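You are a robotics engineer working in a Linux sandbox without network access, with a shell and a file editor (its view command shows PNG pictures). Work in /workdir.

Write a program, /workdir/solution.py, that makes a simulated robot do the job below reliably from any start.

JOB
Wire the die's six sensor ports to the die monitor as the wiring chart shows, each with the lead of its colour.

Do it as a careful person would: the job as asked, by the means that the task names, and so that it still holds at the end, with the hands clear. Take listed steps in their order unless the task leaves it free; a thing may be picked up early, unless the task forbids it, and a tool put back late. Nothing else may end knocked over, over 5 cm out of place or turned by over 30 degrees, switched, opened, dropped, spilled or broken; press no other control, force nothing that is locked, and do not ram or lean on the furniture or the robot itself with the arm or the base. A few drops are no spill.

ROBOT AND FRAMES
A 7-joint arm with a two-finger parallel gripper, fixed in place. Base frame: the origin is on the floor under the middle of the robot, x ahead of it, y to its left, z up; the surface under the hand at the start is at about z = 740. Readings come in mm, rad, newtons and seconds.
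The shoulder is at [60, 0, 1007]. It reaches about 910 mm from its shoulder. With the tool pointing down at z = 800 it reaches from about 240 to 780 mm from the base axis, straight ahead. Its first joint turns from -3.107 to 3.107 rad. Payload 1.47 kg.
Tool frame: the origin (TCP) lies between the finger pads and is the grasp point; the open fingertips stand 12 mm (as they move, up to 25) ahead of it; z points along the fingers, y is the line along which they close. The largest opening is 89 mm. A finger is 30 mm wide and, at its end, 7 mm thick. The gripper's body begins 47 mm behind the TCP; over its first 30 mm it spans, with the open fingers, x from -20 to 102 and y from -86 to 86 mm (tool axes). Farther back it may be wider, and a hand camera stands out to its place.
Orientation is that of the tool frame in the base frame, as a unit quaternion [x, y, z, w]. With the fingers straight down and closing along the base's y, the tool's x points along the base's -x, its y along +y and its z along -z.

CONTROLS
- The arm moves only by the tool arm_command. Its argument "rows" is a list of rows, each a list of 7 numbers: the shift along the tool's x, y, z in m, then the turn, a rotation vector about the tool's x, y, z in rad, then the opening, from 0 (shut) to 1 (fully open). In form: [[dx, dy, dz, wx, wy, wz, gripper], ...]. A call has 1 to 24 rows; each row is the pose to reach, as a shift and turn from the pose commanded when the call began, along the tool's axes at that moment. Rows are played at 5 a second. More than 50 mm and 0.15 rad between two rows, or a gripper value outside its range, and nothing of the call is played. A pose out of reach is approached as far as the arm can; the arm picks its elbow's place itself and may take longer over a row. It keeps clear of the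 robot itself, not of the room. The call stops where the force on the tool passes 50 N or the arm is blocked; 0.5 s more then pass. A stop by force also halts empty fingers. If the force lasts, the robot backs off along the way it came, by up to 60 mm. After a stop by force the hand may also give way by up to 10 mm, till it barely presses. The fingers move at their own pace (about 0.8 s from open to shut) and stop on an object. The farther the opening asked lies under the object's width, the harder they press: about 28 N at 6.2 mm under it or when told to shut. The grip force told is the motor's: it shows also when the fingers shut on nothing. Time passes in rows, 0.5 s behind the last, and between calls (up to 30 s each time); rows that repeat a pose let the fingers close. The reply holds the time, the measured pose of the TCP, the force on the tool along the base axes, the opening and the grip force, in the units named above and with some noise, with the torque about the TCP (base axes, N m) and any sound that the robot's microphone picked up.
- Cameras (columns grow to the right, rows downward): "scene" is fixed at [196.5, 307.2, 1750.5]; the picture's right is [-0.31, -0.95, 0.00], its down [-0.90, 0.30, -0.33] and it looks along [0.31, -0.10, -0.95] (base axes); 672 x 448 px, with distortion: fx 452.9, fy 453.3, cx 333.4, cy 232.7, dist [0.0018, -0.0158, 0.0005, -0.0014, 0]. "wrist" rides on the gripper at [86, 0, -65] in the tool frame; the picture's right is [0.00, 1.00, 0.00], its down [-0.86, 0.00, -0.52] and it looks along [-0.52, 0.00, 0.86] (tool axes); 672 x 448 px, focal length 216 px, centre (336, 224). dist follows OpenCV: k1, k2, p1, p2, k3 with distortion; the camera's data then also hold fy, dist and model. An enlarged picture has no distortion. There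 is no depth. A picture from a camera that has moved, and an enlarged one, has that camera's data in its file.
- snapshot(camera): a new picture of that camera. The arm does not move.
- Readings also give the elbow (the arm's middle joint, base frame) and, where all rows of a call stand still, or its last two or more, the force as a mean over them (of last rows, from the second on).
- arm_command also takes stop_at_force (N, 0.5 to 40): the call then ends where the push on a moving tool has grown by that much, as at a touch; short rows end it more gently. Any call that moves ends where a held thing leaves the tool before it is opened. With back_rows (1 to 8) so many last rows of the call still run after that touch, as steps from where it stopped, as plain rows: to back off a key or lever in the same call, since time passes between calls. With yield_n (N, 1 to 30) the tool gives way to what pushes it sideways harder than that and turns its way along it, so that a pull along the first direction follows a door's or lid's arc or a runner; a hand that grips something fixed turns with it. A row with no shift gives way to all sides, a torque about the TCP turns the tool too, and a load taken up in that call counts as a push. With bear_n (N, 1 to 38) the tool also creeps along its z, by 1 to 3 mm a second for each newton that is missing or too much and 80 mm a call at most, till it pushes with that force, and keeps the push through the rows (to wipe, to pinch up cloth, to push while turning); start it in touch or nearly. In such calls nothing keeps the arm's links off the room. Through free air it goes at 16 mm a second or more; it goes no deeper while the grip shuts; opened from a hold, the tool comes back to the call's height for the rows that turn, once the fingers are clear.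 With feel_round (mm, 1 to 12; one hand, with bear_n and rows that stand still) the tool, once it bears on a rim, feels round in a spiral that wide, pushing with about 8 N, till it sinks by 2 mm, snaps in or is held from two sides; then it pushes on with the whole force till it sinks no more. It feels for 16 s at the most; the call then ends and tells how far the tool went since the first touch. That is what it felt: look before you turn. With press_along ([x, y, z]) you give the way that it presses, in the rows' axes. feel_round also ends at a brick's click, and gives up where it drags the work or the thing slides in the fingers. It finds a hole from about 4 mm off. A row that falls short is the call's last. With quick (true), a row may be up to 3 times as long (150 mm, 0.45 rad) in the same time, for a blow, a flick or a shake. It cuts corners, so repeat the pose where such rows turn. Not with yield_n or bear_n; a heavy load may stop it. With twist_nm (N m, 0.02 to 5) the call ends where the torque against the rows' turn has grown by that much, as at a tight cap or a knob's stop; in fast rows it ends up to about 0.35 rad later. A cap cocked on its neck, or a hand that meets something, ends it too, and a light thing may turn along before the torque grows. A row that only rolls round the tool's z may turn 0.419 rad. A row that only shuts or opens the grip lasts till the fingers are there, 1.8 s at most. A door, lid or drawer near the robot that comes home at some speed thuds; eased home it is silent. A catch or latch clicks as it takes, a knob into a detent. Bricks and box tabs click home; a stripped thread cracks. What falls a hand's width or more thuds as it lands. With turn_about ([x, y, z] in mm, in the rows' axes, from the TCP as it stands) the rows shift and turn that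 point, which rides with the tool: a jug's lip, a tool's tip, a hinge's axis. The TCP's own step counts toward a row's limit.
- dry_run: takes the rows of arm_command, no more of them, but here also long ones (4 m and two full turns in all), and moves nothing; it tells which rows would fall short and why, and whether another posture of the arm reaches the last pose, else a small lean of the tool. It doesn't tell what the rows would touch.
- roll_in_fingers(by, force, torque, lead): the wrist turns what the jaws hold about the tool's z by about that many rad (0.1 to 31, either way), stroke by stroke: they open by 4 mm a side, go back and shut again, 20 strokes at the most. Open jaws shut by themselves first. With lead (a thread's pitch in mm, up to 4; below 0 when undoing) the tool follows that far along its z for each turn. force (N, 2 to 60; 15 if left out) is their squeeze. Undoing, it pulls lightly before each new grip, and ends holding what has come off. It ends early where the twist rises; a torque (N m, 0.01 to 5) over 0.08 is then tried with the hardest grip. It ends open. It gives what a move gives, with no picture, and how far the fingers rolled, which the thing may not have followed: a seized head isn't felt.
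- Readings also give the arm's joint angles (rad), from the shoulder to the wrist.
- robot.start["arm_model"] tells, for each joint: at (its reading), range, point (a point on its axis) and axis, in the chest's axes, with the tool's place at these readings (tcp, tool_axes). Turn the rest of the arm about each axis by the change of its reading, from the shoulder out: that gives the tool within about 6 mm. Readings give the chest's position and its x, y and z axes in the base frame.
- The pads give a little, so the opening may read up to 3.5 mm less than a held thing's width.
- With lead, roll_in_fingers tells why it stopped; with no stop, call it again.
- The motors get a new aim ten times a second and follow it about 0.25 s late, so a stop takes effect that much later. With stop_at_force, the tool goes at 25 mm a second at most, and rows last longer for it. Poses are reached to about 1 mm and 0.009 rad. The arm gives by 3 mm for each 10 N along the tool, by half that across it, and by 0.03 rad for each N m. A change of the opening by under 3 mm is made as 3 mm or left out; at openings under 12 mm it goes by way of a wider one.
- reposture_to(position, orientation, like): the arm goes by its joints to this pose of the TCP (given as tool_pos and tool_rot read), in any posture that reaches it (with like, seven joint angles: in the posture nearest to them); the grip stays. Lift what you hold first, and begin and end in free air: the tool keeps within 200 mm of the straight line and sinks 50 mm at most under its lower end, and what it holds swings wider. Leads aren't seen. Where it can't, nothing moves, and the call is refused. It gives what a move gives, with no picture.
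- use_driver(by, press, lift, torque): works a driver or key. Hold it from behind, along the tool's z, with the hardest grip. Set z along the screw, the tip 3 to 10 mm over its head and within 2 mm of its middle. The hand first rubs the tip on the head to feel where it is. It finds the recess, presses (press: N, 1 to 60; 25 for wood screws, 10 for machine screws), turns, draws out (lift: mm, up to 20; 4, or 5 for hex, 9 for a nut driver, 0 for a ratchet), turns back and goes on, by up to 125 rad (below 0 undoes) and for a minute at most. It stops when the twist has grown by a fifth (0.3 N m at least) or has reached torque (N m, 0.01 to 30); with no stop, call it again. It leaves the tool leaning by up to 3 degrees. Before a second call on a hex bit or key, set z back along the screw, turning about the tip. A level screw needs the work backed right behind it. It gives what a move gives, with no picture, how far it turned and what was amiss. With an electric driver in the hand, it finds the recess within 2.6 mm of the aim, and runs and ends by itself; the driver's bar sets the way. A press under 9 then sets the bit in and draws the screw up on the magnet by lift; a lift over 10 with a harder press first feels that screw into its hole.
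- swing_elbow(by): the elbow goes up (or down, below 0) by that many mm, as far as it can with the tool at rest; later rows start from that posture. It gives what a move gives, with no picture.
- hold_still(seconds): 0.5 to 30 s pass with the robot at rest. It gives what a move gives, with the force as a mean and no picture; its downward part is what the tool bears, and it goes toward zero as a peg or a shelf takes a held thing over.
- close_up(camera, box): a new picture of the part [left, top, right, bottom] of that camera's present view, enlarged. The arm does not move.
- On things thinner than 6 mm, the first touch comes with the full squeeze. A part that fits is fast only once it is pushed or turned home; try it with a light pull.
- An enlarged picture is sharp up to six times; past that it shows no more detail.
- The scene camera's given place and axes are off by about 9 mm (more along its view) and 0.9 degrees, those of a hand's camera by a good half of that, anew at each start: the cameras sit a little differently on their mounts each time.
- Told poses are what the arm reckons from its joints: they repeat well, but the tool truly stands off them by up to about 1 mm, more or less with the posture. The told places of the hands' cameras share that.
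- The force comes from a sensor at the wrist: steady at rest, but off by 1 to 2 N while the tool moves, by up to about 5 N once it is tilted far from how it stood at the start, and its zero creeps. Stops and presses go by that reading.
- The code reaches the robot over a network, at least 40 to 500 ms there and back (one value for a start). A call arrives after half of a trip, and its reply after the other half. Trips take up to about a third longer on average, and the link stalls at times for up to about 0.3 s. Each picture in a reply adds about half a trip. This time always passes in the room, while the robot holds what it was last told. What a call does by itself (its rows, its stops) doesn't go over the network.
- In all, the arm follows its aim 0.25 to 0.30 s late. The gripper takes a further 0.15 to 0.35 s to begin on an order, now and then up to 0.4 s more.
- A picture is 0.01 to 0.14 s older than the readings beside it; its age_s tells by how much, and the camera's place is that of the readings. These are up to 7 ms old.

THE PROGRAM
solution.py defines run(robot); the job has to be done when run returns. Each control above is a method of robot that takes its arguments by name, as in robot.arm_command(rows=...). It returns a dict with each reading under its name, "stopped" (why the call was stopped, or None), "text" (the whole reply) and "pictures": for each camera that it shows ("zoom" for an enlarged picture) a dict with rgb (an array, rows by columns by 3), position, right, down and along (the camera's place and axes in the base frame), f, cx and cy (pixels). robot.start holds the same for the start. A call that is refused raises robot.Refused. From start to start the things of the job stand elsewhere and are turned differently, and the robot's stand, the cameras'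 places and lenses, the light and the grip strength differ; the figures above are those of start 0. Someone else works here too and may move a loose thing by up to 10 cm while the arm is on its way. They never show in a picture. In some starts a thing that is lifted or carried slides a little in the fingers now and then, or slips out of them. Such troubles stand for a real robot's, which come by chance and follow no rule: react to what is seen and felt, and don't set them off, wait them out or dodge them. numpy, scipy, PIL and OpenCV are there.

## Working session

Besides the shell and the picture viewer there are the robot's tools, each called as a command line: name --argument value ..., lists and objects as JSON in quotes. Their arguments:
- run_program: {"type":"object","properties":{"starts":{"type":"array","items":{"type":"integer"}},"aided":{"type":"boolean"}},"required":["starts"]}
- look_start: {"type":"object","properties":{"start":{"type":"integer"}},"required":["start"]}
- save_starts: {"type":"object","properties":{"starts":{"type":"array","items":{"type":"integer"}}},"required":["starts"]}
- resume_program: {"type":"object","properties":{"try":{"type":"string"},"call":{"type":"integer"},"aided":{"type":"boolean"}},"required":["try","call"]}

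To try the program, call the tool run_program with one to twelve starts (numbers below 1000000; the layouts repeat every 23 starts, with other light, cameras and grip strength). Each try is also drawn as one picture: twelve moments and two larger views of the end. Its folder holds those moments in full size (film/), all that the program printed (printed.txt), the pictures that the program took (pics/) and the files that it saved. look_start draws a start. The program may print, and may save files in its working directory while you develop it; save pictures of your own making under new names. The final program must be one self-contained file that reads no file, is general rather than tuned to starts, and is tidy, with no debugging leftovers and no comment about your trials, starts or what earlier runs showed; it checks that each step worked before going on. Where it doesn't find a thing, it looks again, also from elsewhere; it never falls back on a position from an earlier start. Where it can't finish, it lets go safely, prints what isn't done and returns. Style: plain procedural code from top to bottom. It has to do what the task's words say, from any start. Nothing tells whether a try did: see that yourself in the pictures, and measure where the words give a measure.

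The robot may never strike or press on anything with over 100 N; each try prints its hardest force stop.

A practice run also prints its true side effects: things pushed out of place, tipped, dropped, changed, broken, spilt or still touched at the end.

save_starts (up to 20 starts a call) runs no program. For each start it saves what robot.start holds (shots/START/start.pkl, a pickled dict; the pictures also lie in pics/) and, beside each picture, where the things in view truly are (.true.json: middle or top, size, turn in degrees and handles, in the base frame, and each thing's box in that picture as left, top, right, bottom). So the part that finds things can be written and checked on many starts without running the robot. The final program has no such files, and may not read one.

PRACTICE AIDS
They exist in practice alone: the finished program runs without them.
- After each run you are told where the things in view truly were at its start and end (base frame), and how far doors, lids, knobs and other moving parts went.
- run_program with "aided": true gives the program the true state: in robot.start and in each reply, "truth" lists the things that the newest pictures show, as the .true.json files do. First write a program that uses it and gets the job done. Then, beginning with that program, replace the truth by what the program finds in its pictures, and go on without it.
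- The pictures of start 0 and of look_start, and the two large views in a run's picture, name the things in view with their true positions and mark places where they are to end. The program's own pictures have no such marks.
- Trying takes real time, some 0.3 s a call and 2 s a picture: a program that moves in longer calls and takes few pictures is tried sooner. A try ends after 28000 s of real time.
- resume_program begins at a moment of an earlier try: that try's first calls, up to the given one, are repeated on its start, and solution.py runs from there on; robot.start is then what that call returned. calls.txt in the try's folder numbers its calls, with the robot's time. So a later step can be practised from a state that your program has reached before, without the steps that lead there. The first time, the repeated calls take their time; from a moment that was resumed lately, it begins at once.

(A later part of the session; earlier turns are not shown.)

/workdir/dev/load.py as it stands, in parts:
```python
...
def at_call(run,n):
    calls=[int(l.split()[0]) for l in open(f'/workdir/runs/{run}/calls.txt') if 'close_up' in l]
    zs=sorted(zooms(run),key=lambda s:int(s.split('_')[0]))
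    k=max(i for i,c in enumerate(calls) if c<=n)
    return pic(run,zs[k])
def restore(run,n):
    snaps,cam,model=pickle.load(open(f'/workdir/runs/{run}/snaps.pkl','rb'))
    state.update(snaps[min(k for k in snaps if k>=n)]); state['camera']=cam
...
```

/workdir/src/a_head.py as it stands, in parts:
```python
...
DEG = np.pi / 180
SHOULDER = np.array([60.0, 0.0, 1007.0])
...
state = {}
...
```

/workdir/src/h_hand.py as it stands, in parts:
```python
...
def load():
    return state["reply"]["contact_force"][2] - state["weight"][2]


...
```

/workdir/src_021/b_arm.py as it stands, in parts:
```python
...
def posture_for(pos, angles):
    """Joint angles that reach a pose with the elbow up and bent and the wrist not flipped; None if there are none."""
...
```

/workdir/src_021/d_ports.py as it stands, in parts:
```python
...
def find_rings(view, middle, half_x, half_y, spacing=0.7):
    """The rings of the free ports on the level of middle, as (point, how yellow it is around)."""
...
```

run_program --starts '[3,5,6,9,18]'

```text
start 3: the program ran to its end; ended at 1198 s after 598 calls; force stops 0; side effects: none; picture: runs/022_start3/film.png
truly, at the start (base frame, mm): yellow lead middle [483.0, 170.0, 743.0]; yellow plug middle [481.0, 441.0, 747.0], turned 0.0 degrees; yellow plug middle [485.0, -102.0, 747.0], turned -180.0 degrees; blue lead middle [369.0, 173.0, 743.0]; blue plug middle [375.0, 424.0, 747.0], turned 179.0 degrees; blue plug middle [364.0, -79.0, 747.0], turned -2.0 degrees; red lead middle [521.0, 270.0, 744.0]; red plug middle [496.0, 538.0, 747.0], turned 0.0 degrees; red plug middle [559.0, 3.0, 747.0], turned -174.0 degrees; green lead middle [451.0, 161.0, 743.0]; green plug middle [450.0, 412.0, 747.0],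 turned 0.0 degrees; green plug middle [453.0, -91.0, 747.0], turned -179.0 degrees; white lead middle [532.0, 203.0, 743.0]; white plug middle [537.0, 453.0, 747.0], turned -169.0 degrees; white plug middle [523.0, -48.0, 747.0], turned -2.0 degrees; orange lead middle [412.0, 180.0, 743.0]
truly, at the end (base frame, mm): yellow lead middle [735.0, 261.0, 863.0]; yellow plug middle [658.0, 297.0, 809.0], turned 29.0 degrees; yellow plug middle [656.0, 132.0, 809.0], turned -162.0 degrees; blue lead middle [735.0, 249.0, 856.0]; blue plug middle [684.0, 402.0, 809.0], turned 8.0 degrees; blue plug middle [658.0, 97.0, 809.0], turned -161.0 degrees; red lead middle [737.0, 181.0, 858.0]; red plug middle [641.0, 228.0, 809.0], turned 55.0 degrees; red plug middle [660.0, 61.0, 808.0], turned 173.0 degrees; green lead middle [724.0, 194.0, 859.0]; green plug middle [676.0, 367.0, 809.0], turned 10.0 degrees; green plug middle [661.0, 25.0, 809.0], turned 178.0 degrees; white lead middle [650.0, 146.0, 843.0]; white plug middle [652.0, 262.0, 809.0], turned 2.0 degrees; white plug middle [662.0, -11.0, 808.0], turned -170.0 degrees; orange lead middle [720.0, 141.0, 864.0]
plugged 12 bad 3 real 814

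start 5: the program ran to its end; ended at 1289 s after 609 calls; force stops 0; side effects: none; picture: runs/022_start5/film.png
truly, at the start (base frame, mm): yellow lead middle [387.0, 222.0, 743.0]; yellow plug middle [337.0, 489.0, 747.0], turned 9.0 degrees; yellow plug middle [440.0, -43.0, 747.0], turned -170.0 degrees; blue lead middle [358.0, 48.0, 744.0]; blue plug middle [300.0, 293.0, 748.0], turned 15.0 degrees; blue plug middle [395.0, -201.0, 747.0], turned -171.0 degrees; red lead middle [524.0, 113.0, 743.0]; red plug middle [515.0, 384.0, 747.0], turned 2.0 degrees; red plug middle [531.0, -159.0, 747.0], turned -178.0 degrees; green lead middle [427.0, 126.0, 744.0]; green plug middle [401.0, 365.0, 747.0], turned -147.0 degrees; green plug middle [417.0, -123.0, 747.0], turned 4.0 degrees; white lead middle [493.0, 217.0, 743.0]; white plug middle [499.0, 468.0, 747.0], turned -2.0 degrees; white plug middle [488.0, -35.0, 747.0], turned 179.0 degrees; orange lead middle [332.0, 134.0, 743.0]
truly, at the end (base frame, mm): yellow lead middle [668.0, 209.0, 875.0]; yellow plug middle [591.0, 253.0, 809.0], turned 67.0 degrees; yellow plug middle [595.0, 74.0, 808.0], turned -165.0 degrees; blue lead middle [651.0, 207.0, 863.0]; blue plug middle [585.0, 360.0, 809.0], turned 81.0 degrees; blue plug middle [599.0, 38.0, 809.0], turned 150.0 degrees; red lead middle [677.0, 126.0, 871.0]; red plug middle [595.0, 180.0, 808.0], turned 71.0 degrees; red plug middle [600.0, 2.0, 809.0], turned 165.0 degrees; green lead middle [644.0, 142.0, 861.0]; green plug middle [587.0, 324.0, 809.0], turned -73.0 degrees; green plug middle [604.0, -34.0, 808.0], turned -173.0 degrees; white lead middle [667.0, 70.0, 870.0]; white plug middle [593.0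, 216.0, 809.0], turned 17.0 degrees; white plug middle [607.0, -70.0, 808.0], turned 167.0 degrees; orange lead middle [648.0, 95.0, 867.0]
plugged 12 bad 1 real 856

start 6: the program ran to its end; ended at 1590 s after 781 calls; force stops 0; side effects: none; picture: runs/022_start6/film.png
truly, at the start (base frame, mm): yellow lead middle [511.0, 373.0, 743.0]; yellow plug middle [489.0, 644.0, 747.0], turned 5.0 degrees; yellow plug middle [534.0, 102.0, 747.0], turned -175.0 degrees; blue lead middle [312.0, 247.0, 743.0]; blue plug middle [316.0, 499.0, 747.0], turned 179.0 degrees; blue plug middle [309.0, -5.0, 747.0], turned -1.0 degrees; red lead middle [580.0, 229.0, 742.0]; red plug middle [550.0, 499.0, 747.0], turned -171.0 degrees; red plug middle [612.0, -41.0, 747.0], turned 8.0 degrees; green lead middle [358.0, 330.0, 743.0]; green plug middle [318.0, 577.0, 747.0], turned -170.0 degrees; green plug middle [403.0, 84.0, 747.0], turned 3.0 degrees; white lead middle [456.0, 267.0, 743.0]; white plug middle [453.0, 518.0, 747.0], turned 0.0 degrees; white plug middle [458.0, 15.0, 747.0], turned -179.0 degrees; orange lead middle [384.0, 359.0, 743.0]
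truly, at the end (base frame, mm): yellow lead middle [691.0, 382.0, 863.0]; yellow plug middle [620.0, 417.0, 808.0], turned 87.0 degrees; yellow plug middle [622.0, 237.0, 808.0], turned -160.0 degrees; blue lead middle [675.0, 377.0, 854.0]; blue plug middle [615.0, 525.0, 808.0], turned 28.0 degrees; blue plug middle [626.0, 201.0, 808.0], turned -145.0 degrees; red lead middle [711.0, 279.0, 889.0]; red plug middle [624.0, 345.0, 808.0], turned -2.0 degrees; red plug middle [630.0, 165.0, 808.0], turned -135.0 degrees; green lead middle [674.0, 315.0, 858.0]; green plug middle [617.0, 488.0, 808.0], turned 18.0 degrees; green plug middle [634.0, 130.0, 808.0], turned -156.0 degrees; white lead middle [696.0, 250.0, 860.0]; white plug middle [622.0, 380.0, 809.0], turned 36.0 degrees; white plug middle [638.0, 94.0, 808.0], turned -122.0 degrees; orange lead middle [675.0, 264.0, 848.0]
plugged 12 bad 3 real 982

start 9: the program ran to its end; ended at 1481 s after 630 calls; force stops 0; side effects: none; picture: runs/022_start9/film.png
truly, at the start (base frame, mm): yellow lead middle [637.0, 33.0, 743.0]; yellow plug middle [622.0, 304.0, 747.0], turned 3.0 degrees; yellow plug middle [651.0, -239.0, 747.0], turned -177.0 degrees; blue lead middle [408.0, 188.0, 743.0]; blue plug middle [416.0, 439.0, 747.0], turned 178.0 degrees; blue plug middle [400.0, -64.0, 747.0], turned -2.0 degrees; red lead middle [596.0, 208.0, 745.0]; red plug middle [551.0, 469.0, 747.0], turned -5.0 degrees; red plug middle [617.0, -55.0, 747.0], turned 172.0 degrees; green lead middle [468.0, 101.0, 744.0]; green plug middle [494.0, 340.0, 747.0], turned 17.0 degrees; green plug middle [421.0, -139.0, 747.0], turned -171.0 degrees; white lead middle [584.0, 126.0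, 743.0]; white plug middle [591.0, 377.0, 747.0], turned -173.0 degrees; white plug middle [585.0, -125.0, 747.0], turned 0.0 degrees; orange lead middle [460.0, 73.0, 743.0]
truly, at the end (base frame, mm): yellow lead middle [393.0, 78.0, 657.0]; yellow plug middle [512.0, -39.0, 747.0], turned -15.0 degrees; blue lead middle [761.0, 201.0, 863.0]; blue plug middle [701.0, 357.0, 808.0], turned 17.0 degrees; blue plug middle [692.0, 41.0, 810.0], turned -167.0 degrees; red lead middle [790.0, 82.0, 864.0]; red plug middle [700.0, 177.0, 808.0], turned 26.0 degrees; red plug middle [692.0, 4.0, 808.0], turned 170.0 degrees; green lead middle [748.0, 151.0, 856.0]; green plug middle [701.0, 320.0, 809.0], turned 77.0 degrees; green plug middle [696.0, -31.0, 808.0], turned 142.0 degrees; white lead middle [764.0, 75.0, 886.0]; white plug middle [700.0, 213.0, 808.0], turned 30.0 degrees; white plug middle [698.0, -67.0, 808.0], turned -174.0 degrees; orange lead middle [755.0, 93.0, 864.0]; orange plug middle [701.0, 285.0, 808.0], turned 51.0 degrees
aborted
plugged 10 bad 5 real 940

start 18: the program ran to its end; ended at 1467 s after 749 calls; force stops 0; side effects: none; picture: runs/022_start18/film.png
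truly, at the start (base frame, mm): yellow lead middle [419.0, 409.0, 744.0]; yellow plug middle [373.0, 676.0, 747.0], turned -173.0 degrees; yellow plug middle [444.0, 140.0, 747.0], turned 1.0 degrees; blue lead middle [325.0, 253.0, 743.0]; blue plug middle [319.0, 505.0, 747.0], turned -179.0 degrees; blue plug middle [331.0, 2.0, 747.0], turned 1.0 degrees; red lead middle [559.0, 368.0, 743.0]; red plug middle [616.0, 633.0, 747.0], turned -10.0 degrees; red plug middle [464.0, 117.0, 748.0], turned 151.0 degrees; green lead middle [395.0, 267.0, 743.0]; green plug middle [419.0, 514.0, 747.0], turned 166.0 degrees; green plug middle [396.0, 16.0, 747.0], turned -1.0 degrees; white lead middle [508.0, 229.0, 743.0]; white plug middle [483.0, 480.0, 747.0], turned 2.0 degrees; white plug middle [530.0, -21.0, 747.0], turned -177.0 degrees; orange lead middle [363.0, 200.0, 743.0]
truly, at the end (base frame, mm): yellow lead middle [702.0, 382.0, 844.0]; yellow plug middle [636.0, 423.0, 808.0], turned 36.0 degrees; yellow plug middle [615.0, 246.0, 808.0], turned -146.0 degrees; blue lead middle [661.0, 364.0, 851.0]; blue plug middle [644.0, 531.0, 809.0], turned 18.0 degrees; blue plug middle [616.0, 209.0, 808.0], turned -103.0 degrees; red lead middle [707.0, 280.0, 888.0]; red plug middle [630.0, 351.0, 808.0], turned 38.0 degrees; red plug middle [616.0, 174.0, 809.0], turned -166.0 degrees; green lead middle [671.0, 324.0, 870.0]; green plug middle [641.0, 495.0, 808.0], turned 20.0 degrees; green plug middle [617.0, 138.0, 808.0], turned -151.0 degrees; white lead middle [685.0, 248.0, 891.0]; white plug middle [632.0, 387.0, 808.0], turned 57.0 degrees; white plug middle [618.0, 102.0, 808.0], turned 179.0 degrees; orange lead middle [680.0, 263.0, 849.0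]
plugged 12 bad 1 real 900
```

```bash
cd /workdir; cp solution.py sol_022.py; python3 dev/lg.py 022_start3,022_start5,022_start6,022_start9,022_start18 | cut -c1-190
```

```text
== 022_start3
39 orange [413 444] 90 OK | 82 orange [440 -6] -135
95 spread ([441.1 -6.2 768.9], [0.77 -0.44 0.]) -> None OK | 133 green [449 403] 90 OK | 177 green [458 76] -135 OK | 213 blue [376 418] 90 OK | 256 blue [455 115] -135 OK
294 red [555 9] -90 OK | 335 red [374 360] 150 OK | 374 white [538 451] 97 OK | 417 white [458 -50] -135 OK | 455 yellow [482 -95] -90 OK | 496 yellow [330 276] 175 cab=1
512 tug (, <yellow [330.6 276.6 747.4] 175 cab=1.00>) -> None
517 yellow [341 383] 158
521 look_closely (<yellow [341.7 383.1 747.4] 158>) -> (None, )
521 take (<yellow [341.7 383.1 747.4] 158>) -> False pos [348.8 380. 873.9] F [0.3, 0.5, 0.9] w 22.8 stop heard None
526 yellow [344 379] 158
530 look_closely (<yellow [344. 379.6 747.4] 158>) -> (None, )
530 take (<yellow [344. 379.6 747.4] 158>) -> False pos [352.3 376.2 873.8] F [0.5, 0.1, 0.8] w 23.3 stop heard None
535 yellow [345 376] 165
539 look_closely (<yellow [345.2 376. 747.4] 165>) -> (None, )
539 take (<yellow [345.2 376. 747.4] 165>) -> False pos [352.8 373.4 873.8] F [0.1, 0.0, 0.7] w 22.3 stop heard None
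544 yellow [377 365] 146 cab=1
560 tug (, <yellow [377.9 365.7 747.4] 146 cab=1.00>) -> None
565 yellow [353 425] 158 OK
== 022_start5
39 green [417 -119] -83 OK | 79 green [393 281] 158 OK | 117 blue [394 -198] -83 OK | 157 blue [325 310] 150
170 spread ([330.2 305.9 769.], [-0.55 -0.44 0.]) -> None OK | 206 orange [334 -137] -90 OK | 247 orange [401 234] 127 OK | 285 white [497 465] 90 OK | 327 white [395 -87] -158 OK
363 yellow [438 -37] -83 OK | 403 yellow [279 243] 168 cab=1
419 tug (, <yellow [279.4 243.2 747.5] 168 cab=1.00>) -> None
424 yellow [278 346] 157 cab=1
440 tug (, <yellow [278.1 346.1 747.5] 157 cab=1.00>) -> None
445 yellow [313 359] -173 OK | 481 red [527 -151] -90
503 glide [573.4 36.5 835.1] pos [566.7 36.4 836.1] F [-1.8, -0.8, 0.4] w 14.8 stop the force on the tool changed by as much a
509 see_held () -> False [-29.4 0.1 32.5] tilt 15.5 match 0.78
511 plug_in (die) -> False
523 red [431 -114] -98
545 glide [576.5 36.4 834.9] pos [569.3 35.1 835.2] F [-2.4, -0.5, 0.3] w 14.8 stop the force on the tool changed by as much a OK | 578 red [362 270] 142 OK
== 022_start6
48 glide ((568.01, 96.21, 786.40), [-0.04 0.79 0.]) {'step': 3, 'stop_at_force': 38} -> False ('pos [554.9 93.1 785.4] F [-28.1, -3.0, 8.5] w 0.0 stop heard None', [0.335, 0.482, 0.045, 2.57
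49 glide [529.9 94. 800.4] pos [543.1 96.1 800.6] F [-1.9, -0.1, 0.7] w 0.0 stop
50 shove (die, -57.31) -> None
86 glide ((575.50, 89.42, 785.90), [-0. 0.79 0.]) {'step': 3, 'stop_at_force': 38} -> False ('pos [561.9 86.4 785.2] F [-30.8, -3.8, 9.8] w 0.0 stop heard None', [0.286, 0.487, 0.049, 2.564,
87 glide [536.9 86.5 800.2] pos [551.3 88.8 800.8] F [-1.8, 0.0, 0.6] w 0.0 stop
88 shove (die, -60.72) -> None
126 shove (die, -68.62) -> None
157 orange [341 100] -98 OK | 198 orange [330 348] 127
211 spread ([334.8 342.4 769.6], [-0.95 -0.44 0.]) -> None OK | 250 green [326 576] 97 OK | 295 green [441 184] -135 OK | 331 blue [318 488] 90 OK | 376 blue [443 219] -128
389 spread ([445.7 222.9 769.6], [0.91 -0.44 0.]) -> None OK | 425 white [454 507] 90 OK | 467 white [420 98] -128 OK | 505 yellow [532 107] -90 OK | 545 yellow [288 347] 179 cab=1
561 tug (, <yellow [288.5 347.8 748.1] 179 cab=1.00>) -> None
566 yellow [289 479] 159 cab=1
582 tug (, <yellow [289.2 479.3 748.1] 159 cab=1.00>) -> None
587 yellow [344 508] -173 OK | 626 red [610 -38] -83
635 glide [611.5 -42. 796.6] pos [609.8 -37.9 781.] F [0.2, 2.3, -2.0] w 14.8 stop the force on the tool changed by as much a
635 carry ([611.5 -42. 796.6], [1.7 0. 0.]) -> False pos [609.8 -37.9 781.] F [0.2, 2.3, -2.0] w 14.8 stop the force on the tool changed by as much a heard None
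637 take (<red [610.6 -38.2 748.1] -83>) -> False pos [610.1 -39.1 875.7] F [0.2, 0.3, 0.2] w 26.8 stop heard None
642 red [619 -37] -75
651 glide [621.8 -39.5 796.5] pos [619.7 -36. 779.6] F [-0.1, 1.9, -2.0] w 14.8 stop the force on the tool changed by as much a
651 carry ([621.8 -39.5 796.5], [1.86 0. 0.]) -> False pos [619.7 -36. 779.6] F [-0.1, 1.9, -2.0] w 14.8 stop the force on the tool changed by as much a heard None
653 take (<red [619.2 -37.7 748.1] -75>) -> False pos [619.7 -36.9 875.3] F [0.2, 0.0, 0.3] w 26.8 stop heard None
663 glide ((593.44, 58.94, 785.40), [0.07 0.79 0.]) {'step': 3, 'stop_at_force': 38} -> False ('pos [580.6 56. 782.3] F [-26.5, -4.2, 7.3] w 0.0 stop heard None', [0.279, 0.503, -0.15, 2.541
664 glide [555.7 54.3 797.3] pos [568.7 57.7 800.5] F [-1.2, 0.6, 1.1] w 0.0 stop
665 shove (die, -85.00) -> None
670 red [627 -42] -60
696 red [354 52] -98
740 push True 0.0@[0.4 1.3 -3.6]/11N 2.6@[2.7 -0.3 -8.]/11N 4.9@[2.2 -0.6 -12.9]/12N seen [2.5 -0.9 -12.6] tilt 28.2
748 red [313 340] 180 OK
== 022_start9
39 green [422 -136] -83 OK | 82 green [428 224] 112 OK | 121 orange [478 -191] -90 OK | 164 orange [447 225] 142 OK | 202 blue [414 432] 90 OK | 247 blue [512 36] -143 OK
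285 red [552 467] 90 OK | 326 red [478 -149] -135 OK | 364 white [589 -122] -83 OK | 405 white [489 234] 142 OK | 441 yellow [650 -234] -90
467 yellow [515 -39] -90
489 glide [665.6 41.1 837.] pos [658.7 40.8 839.4] F [-2.4, -4.2, -0.8] w 14.8 stop the force on the tool changed by as much a
495 see_held () -> False [-33.2 1.2 30.8] tilt 11.4 match 0.75
497 plug_in (die) -> False
509 yellow [507 -37] -113
531 glide [666. 41.3 836.9] pos [661.4 40.7 838.] F [-3.2, -3.7, -0.9] w 14.8 stop the force on the tool changed by as much a
537 see_held () -> False [-31.5 1.2 30.5] tilt 12.1 match 0.78
539 plug_in (die) -> False
551 yellow [511 -26] -105
573 glide [666.2 41.2 836.9] pos [661.8 40.9 838.6] F [-3.8, -3.6, -0.5] w 14.8 stop the force on the tool changed by as much a
579 see_held () -> False [-31.9 1.2 31.2] tilt 12.1 match 0.78
581 plug_in (die) -> False
593 yellow [512 -35] -105
615 glide [666.1 41.2 837.4] pos [661.8 41.5 839.1] F [-3.2, -3.7, 0.0] w 14.8 stop the force on the tool changed by as much a
621 see_held () -> False [-31.8 1.2 31.3] tilt 13.1 match 0.79
623 plug_in (die) -> False
== 022_start18
50 shove (monitor, 72.12) -> None
88 shove (monitor, 82.95) -> None
126 shove (monitor, 85.00) -> None
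164 shove (monitor, 85.00) -> None
195 orange [364 -68] -90 OK | 235 orange [373 393] 142
248 spread ([374.6 391.2 768.6], [-0.66 -0.44 0.]) -> None OK | 288 blue [322 496] 90 OK | 333 blue [373 260] -143
348 see_held () -> False [-22.4 0.8 35.] tilt 25.0 match 0.57
350 plug_in (die) -> False
362 blue [362 262] -143 OK | 399 yellow [446 146] -90 OK | 439 yellow [281 347] 179 cab=1
455 tug (, <yellow [281.7 347.2 747.1] 179 cab=1.00>) -> None
460 yellow [282 475] 158 cab=1
476 tug (, <yellow [282.9 475.2 747.1] 158 cab=1.00>) -> None
481 yellow [303 502] 165 OK | 519 green [419 512] 82 OK | 562 green [422 230] -135 OK | 598 red [466 121] -120 OK | 638 red [298 381] 165 OK | 675 white [525 -20] -90 OK
715 white [350 348] 165 OK
```

```bash
cd /workdir && for r in 3 5 6 9 18; do echo == $r; grep -A3 " land " runs/022_start$r/log.txt | grep -c x >/dev/null; python3 - <<E
import re
L=open('runs/022_start$r/log.txt').read().split('\n')
import numpy as np
for i,l in enumerate(L):
    if ' land ' in l:
        v=[np.array(x.split(),float) for x in re.findall(r'\[(.*?)\]',l)]
        nx=next((m for m in L[i:] if ' choose ' in m),'')
        q=re.search(r'<(\w+) \[(.*?)\] (-?\d+)',nx)
        if q: print(l.split()[0],q[1],'spot',v[0][:2].round(),'port',v[1][:2].round(),'got',np.array(q[2].split(),float)[:2].round(),q[3],'cab' if 'cab=' in nx else '')
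E
done 2>&1 | grep -v "^$" | paste - - | cut -c1-170
```

```text
== 3	54 orange spot [415. -17.] port [668. 331.] got [440.  -7.] -135 
148 green spot [423.  18.] port [676. 366.] got [459.  77.] -135 	228 blue spot [423.  60.] port [685. 401.] got [456. 116.] -135 
309 red spot [407. 407.] port [659.  59.] got [374. 360.] 150 	389 white spot [ 426. -105.] port [651. 261.] got [458. -51.] -135 
469 yellow spot [442. 503.] port [657. 131.] got [331. 277.] 175 cab	== 5
54 green spot [408. 349.] port [603. -34.] got [393. 281.] 158 	131 blue spot [422. 431.] port [597.  38.] got [325. 310.] 150 
221 orange spot [414. 277.] port [ 609. -106.] got [401. 235.] 127 	300 white spot [ 368. -150.] port [592. 217.] got [395. -88.] -158 
377 yellow spot [430. 471.] port [594.  74.] got [279. 243.] 168 cab	496 red spot [385. 374.] port [600.   2.] got [ 432. -115.] -98 
538 red spot [385. 374.] port [600.   2.] got [362. 270.] 142 	== 6
172 orange spot [392. 411.] port [636.  57.] got [331. 348.] 127 	265 green spot [404. 114.] port [619. 487.] got [441. 184.] -135 
346 blue spot [383. 162.] port [617. 523.] got [444. 220.] -128 	440 white spot [371.  31.] port [624. 379.] got [421.  99.] -128 
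519 yellow spot [371. 584.] port [624. 237.] got [288. 348.] 179 cab	684 red spot [414. 537.] port [628. 165.] got [355.  53.] -98 
710 red spot [414. 537.] port [628. 165.] got [314. 341.] 180 	== 9
54 green spot [500. 352.] port [696. -31.] got [428. 225.] 112 	136 orange spot [487. 270.] port [ 702. -102.] got [448. 226.] 142 
217 blue spot [467.  -2.] port [701. 358.] got [513.  36.] -143 	300 red spot [ 476. -188.] port [701. 178.] got [ 478. -150.] -135 
379 white spot [494. 312.] port [699. -66.] got [490. 234.] 142 	455 yellow spot [470. 450.] port [686.  77.] got [515. -40.] -90 
482 yellow spot [470. 450.] port [686.  77.] got [507. -38.] -113 	524 yellow spot [471. 450.] port [686.  78.] got [512. -26.] -105 
566 yellow spot [471. 449.] port [686.  77.] got [513. -35.] -105 	== 18
209 orange spot [443. 457.] port [618.  64.] got [373. 393.] 142 	303 blue spot [356. 210.] port [644. 530.] got [374. 261.] -143 
413 yellow spot [361. 592.] port [613. 244.] got [282. 347.] 179 cab	534 green spot [370. 160.] port [641. 494.] got [423. 231.] -135 
612 red spot [362. 521.] port [615. 173.] got [298. 382.] 165 	689 white spot [412. 479.] port [617. 101.] got [350. 348.] 165 
```

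```bash
cd /workdir && grep -h survey_ports runs/022_start{6,18,3,5,9}/log.txt | sed 's/survey_ports ()  -> True//; s/  */ /g' | cut -c1-150; python3 -c "
exec(open('dev/load.py').read())
for z in (1270,):
  for tilt in (0,10,20,30,40):
    print(z,tilt,[ (r,round(j[5],2)) for r in (200,350,500,540,580,620) if (j:=posture_for(SHOULDER*[1,1,0]+[r,0,z],np.array([0,tilt*DEG,0]))) is not None])
restore('022_start9',485); v=at_call('022_start9',486); print(state['rows']['die'])
restore('022_start9',480); 
for k in (485,486,487):
    v=at_call('022_start9',k); print(k,[(p[:2].round(),round(t,2)) for p,t in find_rings(v,state['rows']['die'][:3],140,220)])
"
```

```text
26 34s ('[-1.68 1.93 0.08 0.35 -0.11 0.24]', '([612.4 151.9 793.1 -2.2 -0.2], [621.5 433.1 790.1 2.9 0.1])')
76 104s ('[-1.88 1.45 0.04 0.26 -0.08 0.23]', '([618. 150. 792.8 -0.2 -0.1], [621.5 433.2 789.7 2.9 -0.1])')
114 161s ('[-1.58 1.77 0.07 0.31 -0.12 0.24]', '([623. 148.4 792.5 1.6 -0.1], [621.5 433.1 789.9 2.9 0. ])')
152 217s ('[-1.78 1.92 0.07 0.34 -0.1 0.26]', '([629.5 146.8 792.3 4. -0.2], [621.3 433. 790. 2.8 -0.2])')
26 35s ('[ 0.7 0.4 -6. 0.5 0.5 -0.1]', '([615.9 154.1 790.3 1.4 -0.4], [601.7 423. 792.2 14.4 3.3])')
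76 101s ('[ 1.1 0.5 -5.7 0.5 0.4 -0.1]', '([616. 154.1 790. 1.3 -0.6], [610.6 428. 792. 9.9 2.8])')
114 154s ('[ 1. 1. -5.7 0.6 0.4 -0.1]', '([615.9 154.1 790.1 1.3 -0.6], [619.3 432.5 792. 5.7 1.9])')
152 208s ('[ 0.7 0.6 -5.7 0.5 0.5 -0.1]', '([616. 154.1 790.1 1.4 -0.4], [628.5 436.7 791.1 1.6 0.7])')
190 264s ('[ 1.1 0.5 -5.9 0.5 0.4 -0.1]', '([615.9 154. 790. 1.3 -0.4], [637. 439.7 789. -4.5 0.6])')
25 34s ('[ 4.3 -0.7 0.2 -0.2 -0.5 -0. ]', '([660.1 41.5 789.7 2.2 -0.3], [663.7 313.8 789.3 -13.6 0.2])')
25 34s ('[-4.7 2.5 -3. -0.3 0.2 0.3]', '([601.8 -16.1 789.4 4.7 -0. ], [589.1 270.7 789.7 3.4 -0. ])')
25 35s ('[ 0.2 0.35 2.59 -0.15 -0.47 -0.01]', '([694.1 -13. 790.4 5.1 -0.3], [700.7 268.2 789.4 -0. 0.6])')
1270 0 [(200, np.float64(2.11)), (350, np.float64(2.0))]
1270 10 [(200, np.float64(1.96)), (350, np.float64(1.78)), (500, np.float64(1.83))]
1270 20 [(200, np.float64(1.79)), (350, np.float64(1.57)), (500, np.float64(1.52)), (540, np.float64(1.55)), (580, np.float64(1.63))]
1270 30 [(200, np.float64(1.63)), (350, np.float64(1.35)), (500, np.float64(1.24)), (540, np.float64(1.24)), (580, np.float64(1.27)), (620, np.float64(1.32))]
1270 40 [(200, np.float64(1.46)), (350, np.float64(1.14)), (500, np.float64(0.97)), (540, np.float64(0.96)), (580, np.float64(0.96)), (620, np.float64(0.98))]
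[693.77 -12.26 790.38   0.09  -0.  ]
485 []
486 [(array([689.,  42.]), np.float32(0.47))]
487 []
```

```bash
cd /workdir && wc -l src/*.py dev/*.py && cat src/a_head.py src/b_arm.py src/c_cam.py
```

```text
   73 src/a_head.py
  128 src/b_arm.py
   57 src/c_cam.py
  178 src/d_ports.py
  175 src/e_plugs.py
   89 src/f_chart.py
  143 src/g_bench.py
  349 src/h_hand.py
   95 src/i_plan.py
   91 src/z_run.py
   53 dev/base.py
   35 dev/collect.py
   22 dev/collect2.py
   96 dev/dbg.py
   92 dev/exp1.py
   23 dev/exp2.py
   16 dev/exp3.py
   20 dev/exp4.py
   29 dev/exp5.py
    7 dev/exp6.py
   24 dev/kin.py
   24 dev/lg.py
   96 dev/load.py
    7 dev/mont.py
   45 dev/rings.py
 1967 total
"""Wire the die's sensor ports to the die monitor as the wiring chart shows.

Lengths are in mm and angles in rad, in the base frame unless said otherwise.
"""
import cv2
import numpy as np
from scipy import ndimage
from scipy.optimize import least_squares, linear_sum_assignment
from scipy.spatial.distance import cdist
from scipy.spatial.transform import Rotation

UP = np.array([0.0, 0.0, 1.0])
DEG = np.pi / 180

SHOULDER = np.array([60.0, 0.0, 1007.0])

# The hand, in the tool frame. Each slice of it is (z, half its size in x, how far it stands out from the opening).
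FULL_OPENING, PLUG_OPENING = 89.0, 23.0
CAMERA_MOUNT, CAMERA_LEAN = np.array([86.0, 0.0, -64.5]), 31.1 * DEG
FINGER_CORNER = np.array([15.0, 0.0, 25.0])
HAND_SLICES = np.array([(-95, 40, 45), (-47, 22, 42), (-36, 15, 35), (-20, 15, 20), (0, 15, 12), (5, 15, 7), (25, 15, 7)])

# The boxes: front, back and half length, from the middle of the row of ports.
BOXES = {"die": (-38.0, 90.0, 122.0), "monitor": (-38.0, 51.0, 116.0)}
BOX_HEIGHT, PORT_PITCH, PORT_RADIUS, PORT_DEPTH = 49.4, 36.0, 11.0, 9.0

# A plug, measured back from the tip of its pin, and how the hand holds it.
PLUG_RADIUS, BODY_START, BODY_MIDDLE, BODY_END = 7.5, 21.0, 33.2, 45.4
GRIP_TILT, GRIP_BACK = 25 * DEG, 44.0

# The hand's tilt and roll for taking a plug: the first is fit for plugging it in, the others reach awkward places.
GRIPS = [(GRIP_TILT, 0), (0, 0), (2 * GRIP_TILT, 0), (0, 8 * DEG), (0, -8 * DEG), (0, 16 * DEG), (0, -16 * DEG)]

# The plug's rims: how far back each is, its radius, and half the arc of it that shows from behind.
REAR_FACE = 46.0
RIMS = np.array([(10, 7.5, 0.9), (21, 7.2, 1.0), (44, 7.5, 1.3), (46, 6.4, 2.1), (46, 4.4, 1.3), (56, 2.9, 1.6)])

# A lead: how far a loose plug lies from its other plug and from the port which that one is in, how far from that
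# port it may be lifted, and how high and how far aside the hand is from a lead's end that hangs just clear.
LEAD_SPAN, PORT_SPAN, ARCH_SPAN, HANG_HEIGHT, HANG_OFFSET = 490.0, 410.0, 380.0, 540.0, 75.0

# How far a box that stands on a cable is pushed at a time.
SHOVE = 24.0

# The leads' colours, as hue and its spread in degrees.
HUES = {"red": (0, 14), "orange": (22, 12), "yellow": (47, 14), "green": (140, 28), "blue": (223, 16)}
COLOURS = (*HUES, "white")

state = {}


def unit(v):
    v = np.asarray(v, float)
    return v / max(np.linalg.norm(v), 1e-9)


def wrap(angle):
    return (angle + np.pi) % (2 * np.pi) - np.pi


def azimuth(v):
    return np.arctan2(v[1], v[0])


def heading(angle):
    return np.array([np.cos(angle), np.sin(angle), 0.0])


def outward(point):
    """The bearing of a point from the arm's shoulder."""
    return azimuth(point - SHOULDER)


# ---------------------------------------------------------------- moving the arm

def hand_axes(angles):
    """Tool axes for (yaw, tilt, roll).

    Yaw is the bearing of the hand's camera side, tilt swings the fingers from
    straight down toward that side, and roll leans the hand sideways.
    """
    yaw, tilt, roll = angles
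    return Rotation.from_euler("ZXY", [yaw, roll, -tilt]).as_matrix() * [1, -1, -1]


def hand_angles(axes):
    yaw, roll, tilt = Rotation.from_matrix(axes * [1, -1, -1]).as_euler("ZXY")
    return np.array([yaw, -tilt, roll])


def note(reply):
    """Keep the readings of a reply; the yaw is counted on without jumps."""
    state["reply"] = reply
    state["sounds"] += str(reply.get("heard") or "")
    state["pos"] = np.array(reply["tool_pos"], float)
    state["axes"] = Rotation.from_quat(reply["tool_rot"]).as_matrix()
    angles = hand_angles(state["axes"])
    around = state.get("yaw_near", outward(state["pos"]))
    angles[0] = around + wrap(angles[0] - around)
    state["angles"], state["yaw_near"] = angles, angles[0]
    return reply


def tool_pose(joints):
    """The tool's position and axes at these joint angles."""
    model = state["model"]
    turn, shift = np.eye(3), state["chest"]
    for at, point, axis, joint in zip(model["at"], model["point"], model["axis"], joints):
        step = cv2.Rodrigues(unit(axis) * (joint - at))[0]
        shift = shift + turn @ (point - step @ point)
        turn = turn @ step
    return turn @ model["tcp"] + shift, turn @ model["tool_axes"].T


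def posture_for(pos, angles):
    """Joint angles that reach a pose with the elbow up and bent and the wrist not flipped; None if there are none."""
    low, high = state["model"]["range"].T + [[0.02], [-0.02]]
    low[3], low[4], high[4] = 0.62, -1.7, 1.7
    bearing, twist, goal = outward(pos), outward(pos) - angles[0], hand_axes(angles)
    easy = np.clip([bearing, 0.3, 0, 2.0, 0, 0.7 - 1.5 * angles[1] * np.cos(twist), twist], low + 0.1, high - 0.1)

    def misses(joints):
        at, axes = tool_pose(joints)
        return np.r_[(at - pos) / 5, cv2.Rodrigues(goal @ axes.T)[0].ravel() * 60, joints[2] * 0.8, joints[4] * 0.5]

    fit = least_squares(misses, easy, bounds=(low, high), max_nfev=40, ftol=1e-3)
    return fit.x if np.linalg.norm(fit.fun[:6]) < 0.3 else None


def play(rows, **options):
    rows = [[float(v) for v in row] for row in rows]
    return note(state["robot"].arm_command(rows=rows, **options))


def glide(pos, angles=None, opening=None, step=40.0, **options):
    """Go straight to a pose, easing in and out. True if nothing stopped the arm."""
    pos = np.array(pos, float)
    angles = state["angles"].copy() if angles is None else np.array(angles, float)
    if opening is not None:
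        state["grip"] = opening / FULL_OPENING
    while True:
        start, start_angles, axes = state["pos"], state["angles"], state["axes"]
        size = max(np.linalg.norm(pos - start) / step, np.abs(angles - start_angles).sum() / 0.13)
        part = min(1.0, 17 / max(size, 1e-6))
        count = max(1, int(np.ceil(size * part * 1.3)))
        even = np.arange(1, count + 1) / count
        rows = []
        for share in part * (even - 0.3 * np.sin(2 * np.pi * even) / (2 * np.pi)):
            turn = axes.T @ hand_axes(start_angles + share * (angles - start_angles))
            rows.append([*(axes.T @ (pos - start) * share / 1000), *Rotation.from_matrix(turn).as_rotvec(),
                         state["grip"]])
        state["yaw_near"] = start_angles[0] + part * (angles[0] - start_angles[0]) / 2
        if play(rows + rows[-1:], **options)["stopped"]:
            return False
        if part == 1.0:
            return np.linalg.norm(state["pos"] - pos) < 12


def set_opening(opening):
    state["grip"] = opening / FULL_OPENING
    return play([[0, 0, 0, 0, 0, 0, state["grip"]]] * 2)


def hop(pos, angles, joints):
    """Go by the joints to a pose in free air, or straight where the arm finds no such way."""
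    robot = state["robot"]
    try:
        reply = robot.reposture_to(position=[float(v) for v in pos], like=[float(v) for v in joints],
                                   orientation=Rotation.from_matrix(hand_axes(angles)).as_quat().tolist())
    except robot.Refused:
        return glide(pos, angles)
    state["yaw_near"] = angles[0]
    note(reply)
    return np.linalg.norm(state["pos"] - pos) < 12


def swing_to(pos, angles):
    """Go to a pose in free air. The wrist passes its straight position in the arm's plane, so that it doesn't flip."""
    joints = posture_for(pos, angles)
    if joints is None:
        return False
    low, high = sorted([state["angles"][1], angles[1]])
    if low < 15 * DEG and high > 42 * DEG:
        middle = (state["pos"] + pos) / 2 + 20 * UP
        between = np.array([outward(middle), 28 * DEG, 0])
        passing = posture_for(middle, between)
        if passing is not None and not hop(middle, between, passing):
            return False
    return hop(pos, angles, joints)


def settle():
    return note(state["robot"].hold_still(seconds=0.5))


def viewing_pose(eye, yaw, lean):
    """The tool pose that puts the camera at eye, looking down and by lean toward yaw, counted from outward."""
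    angles = np.array([outward(eye) + yaw, CAMERA_LEAN + lean, 0.0])
    return np.asarray(eye, float) - hand_axes(angles) @ CAMERA_MOUNT, angles


# ---------------------------------------------------------------- pictures

def corrected(view, mount=None):
    """The view with the camera's place put right by the mount's error (shift, turn; camera axes)."""
    mount = state["mount"] if mount is None else mount
    eye, axes = view["told"]
    return dict(view, eye=eye + axes @ mount[:3], axes=axes @ cv2.Rodrigues(mount[3:6])[0])


def as_view(picture):
    axes = np.column_stack([picture["right"], picture["down"], picture["along"]])
    return corrected({"rgb": picture["rgb"], "f": picture["f"], "centre": np.array([picture["cx"], picture["cy"]]),
                      "told": (np.array(picture["position"], float), axes)})


def project(view, points):
    local = (points - view["eye"]) @ view["axes"]
    return view["centre"] + view["f"] * local[..., :2] / np.maximum(local[..., 2:], 1.0)


def at_height(view, pixels, z):
    """Where the rays through these pixels meet the level z."""
    flat = (np.asarray(pixels, float) - view["centre"]) / view["f"]
    rays = flat @ view["axes"][:, :2].T + view["axes"][:, 2]
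    return view["eye"] + rays * ((z - view["eye"][2]) / rays[..., 2:])


def sample(image, view, points):
    """An image of this view, read at a two-dimensional array of points."""
    pixels = (project(view, points) - 0.5).astype(np.float32)
    return cv2.remap(image, pixels[..., 0], pixels[..., 1], cv2.INTER_LINEAR)


def level_grid(middle, half_x, half_y, spacing):
    """Points on a level plane, laid out as the robot sees the bench: x upward, y to the left."""
    x = middle[0] + np.arange(half_x, -half_x, -spacing)[:, None]
    y = middle[1] + np.arange(half_y, -half_y, -spacing)[None, :]
    return np.stack(np.broadcast_arrays(x, y, middle[2]), axis=-1).astype(float)


def picture_of(points, most=6.0):
    """A new picture from the hand camera, enlarged to the part that holds these points."""
    offset, axes, lens = state["camera"]
    view = corrected(dict(lens, told=(state["pos"] + state["axes"] @ offset, state["axes"] @ axes)))
    size = np.array(view["rgb"].shape[1::-1], float)
    pixels = np.clip(project(view, np.asarray(points, float).reshape(-1, 3)), 0, size)
    low, high = pixels.min(axis=0), pixels.max(axis=0)
    half = size / 2 * np.clip(((high - low) / size).max(), 1 / most, 0.9)
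    middle = np.clip((low + high) / 2, half, size - half)
    box = [int(round(v)) for v in (*(middle - half), *(middle + half))]
    return as_view(state["robot"].close_up(camera="wrist", box=box)["pictures"]["zoom"])


def around(point, radius):
    return point + radius * np.vstack([np.eye(3), -np.eye(3)])
```

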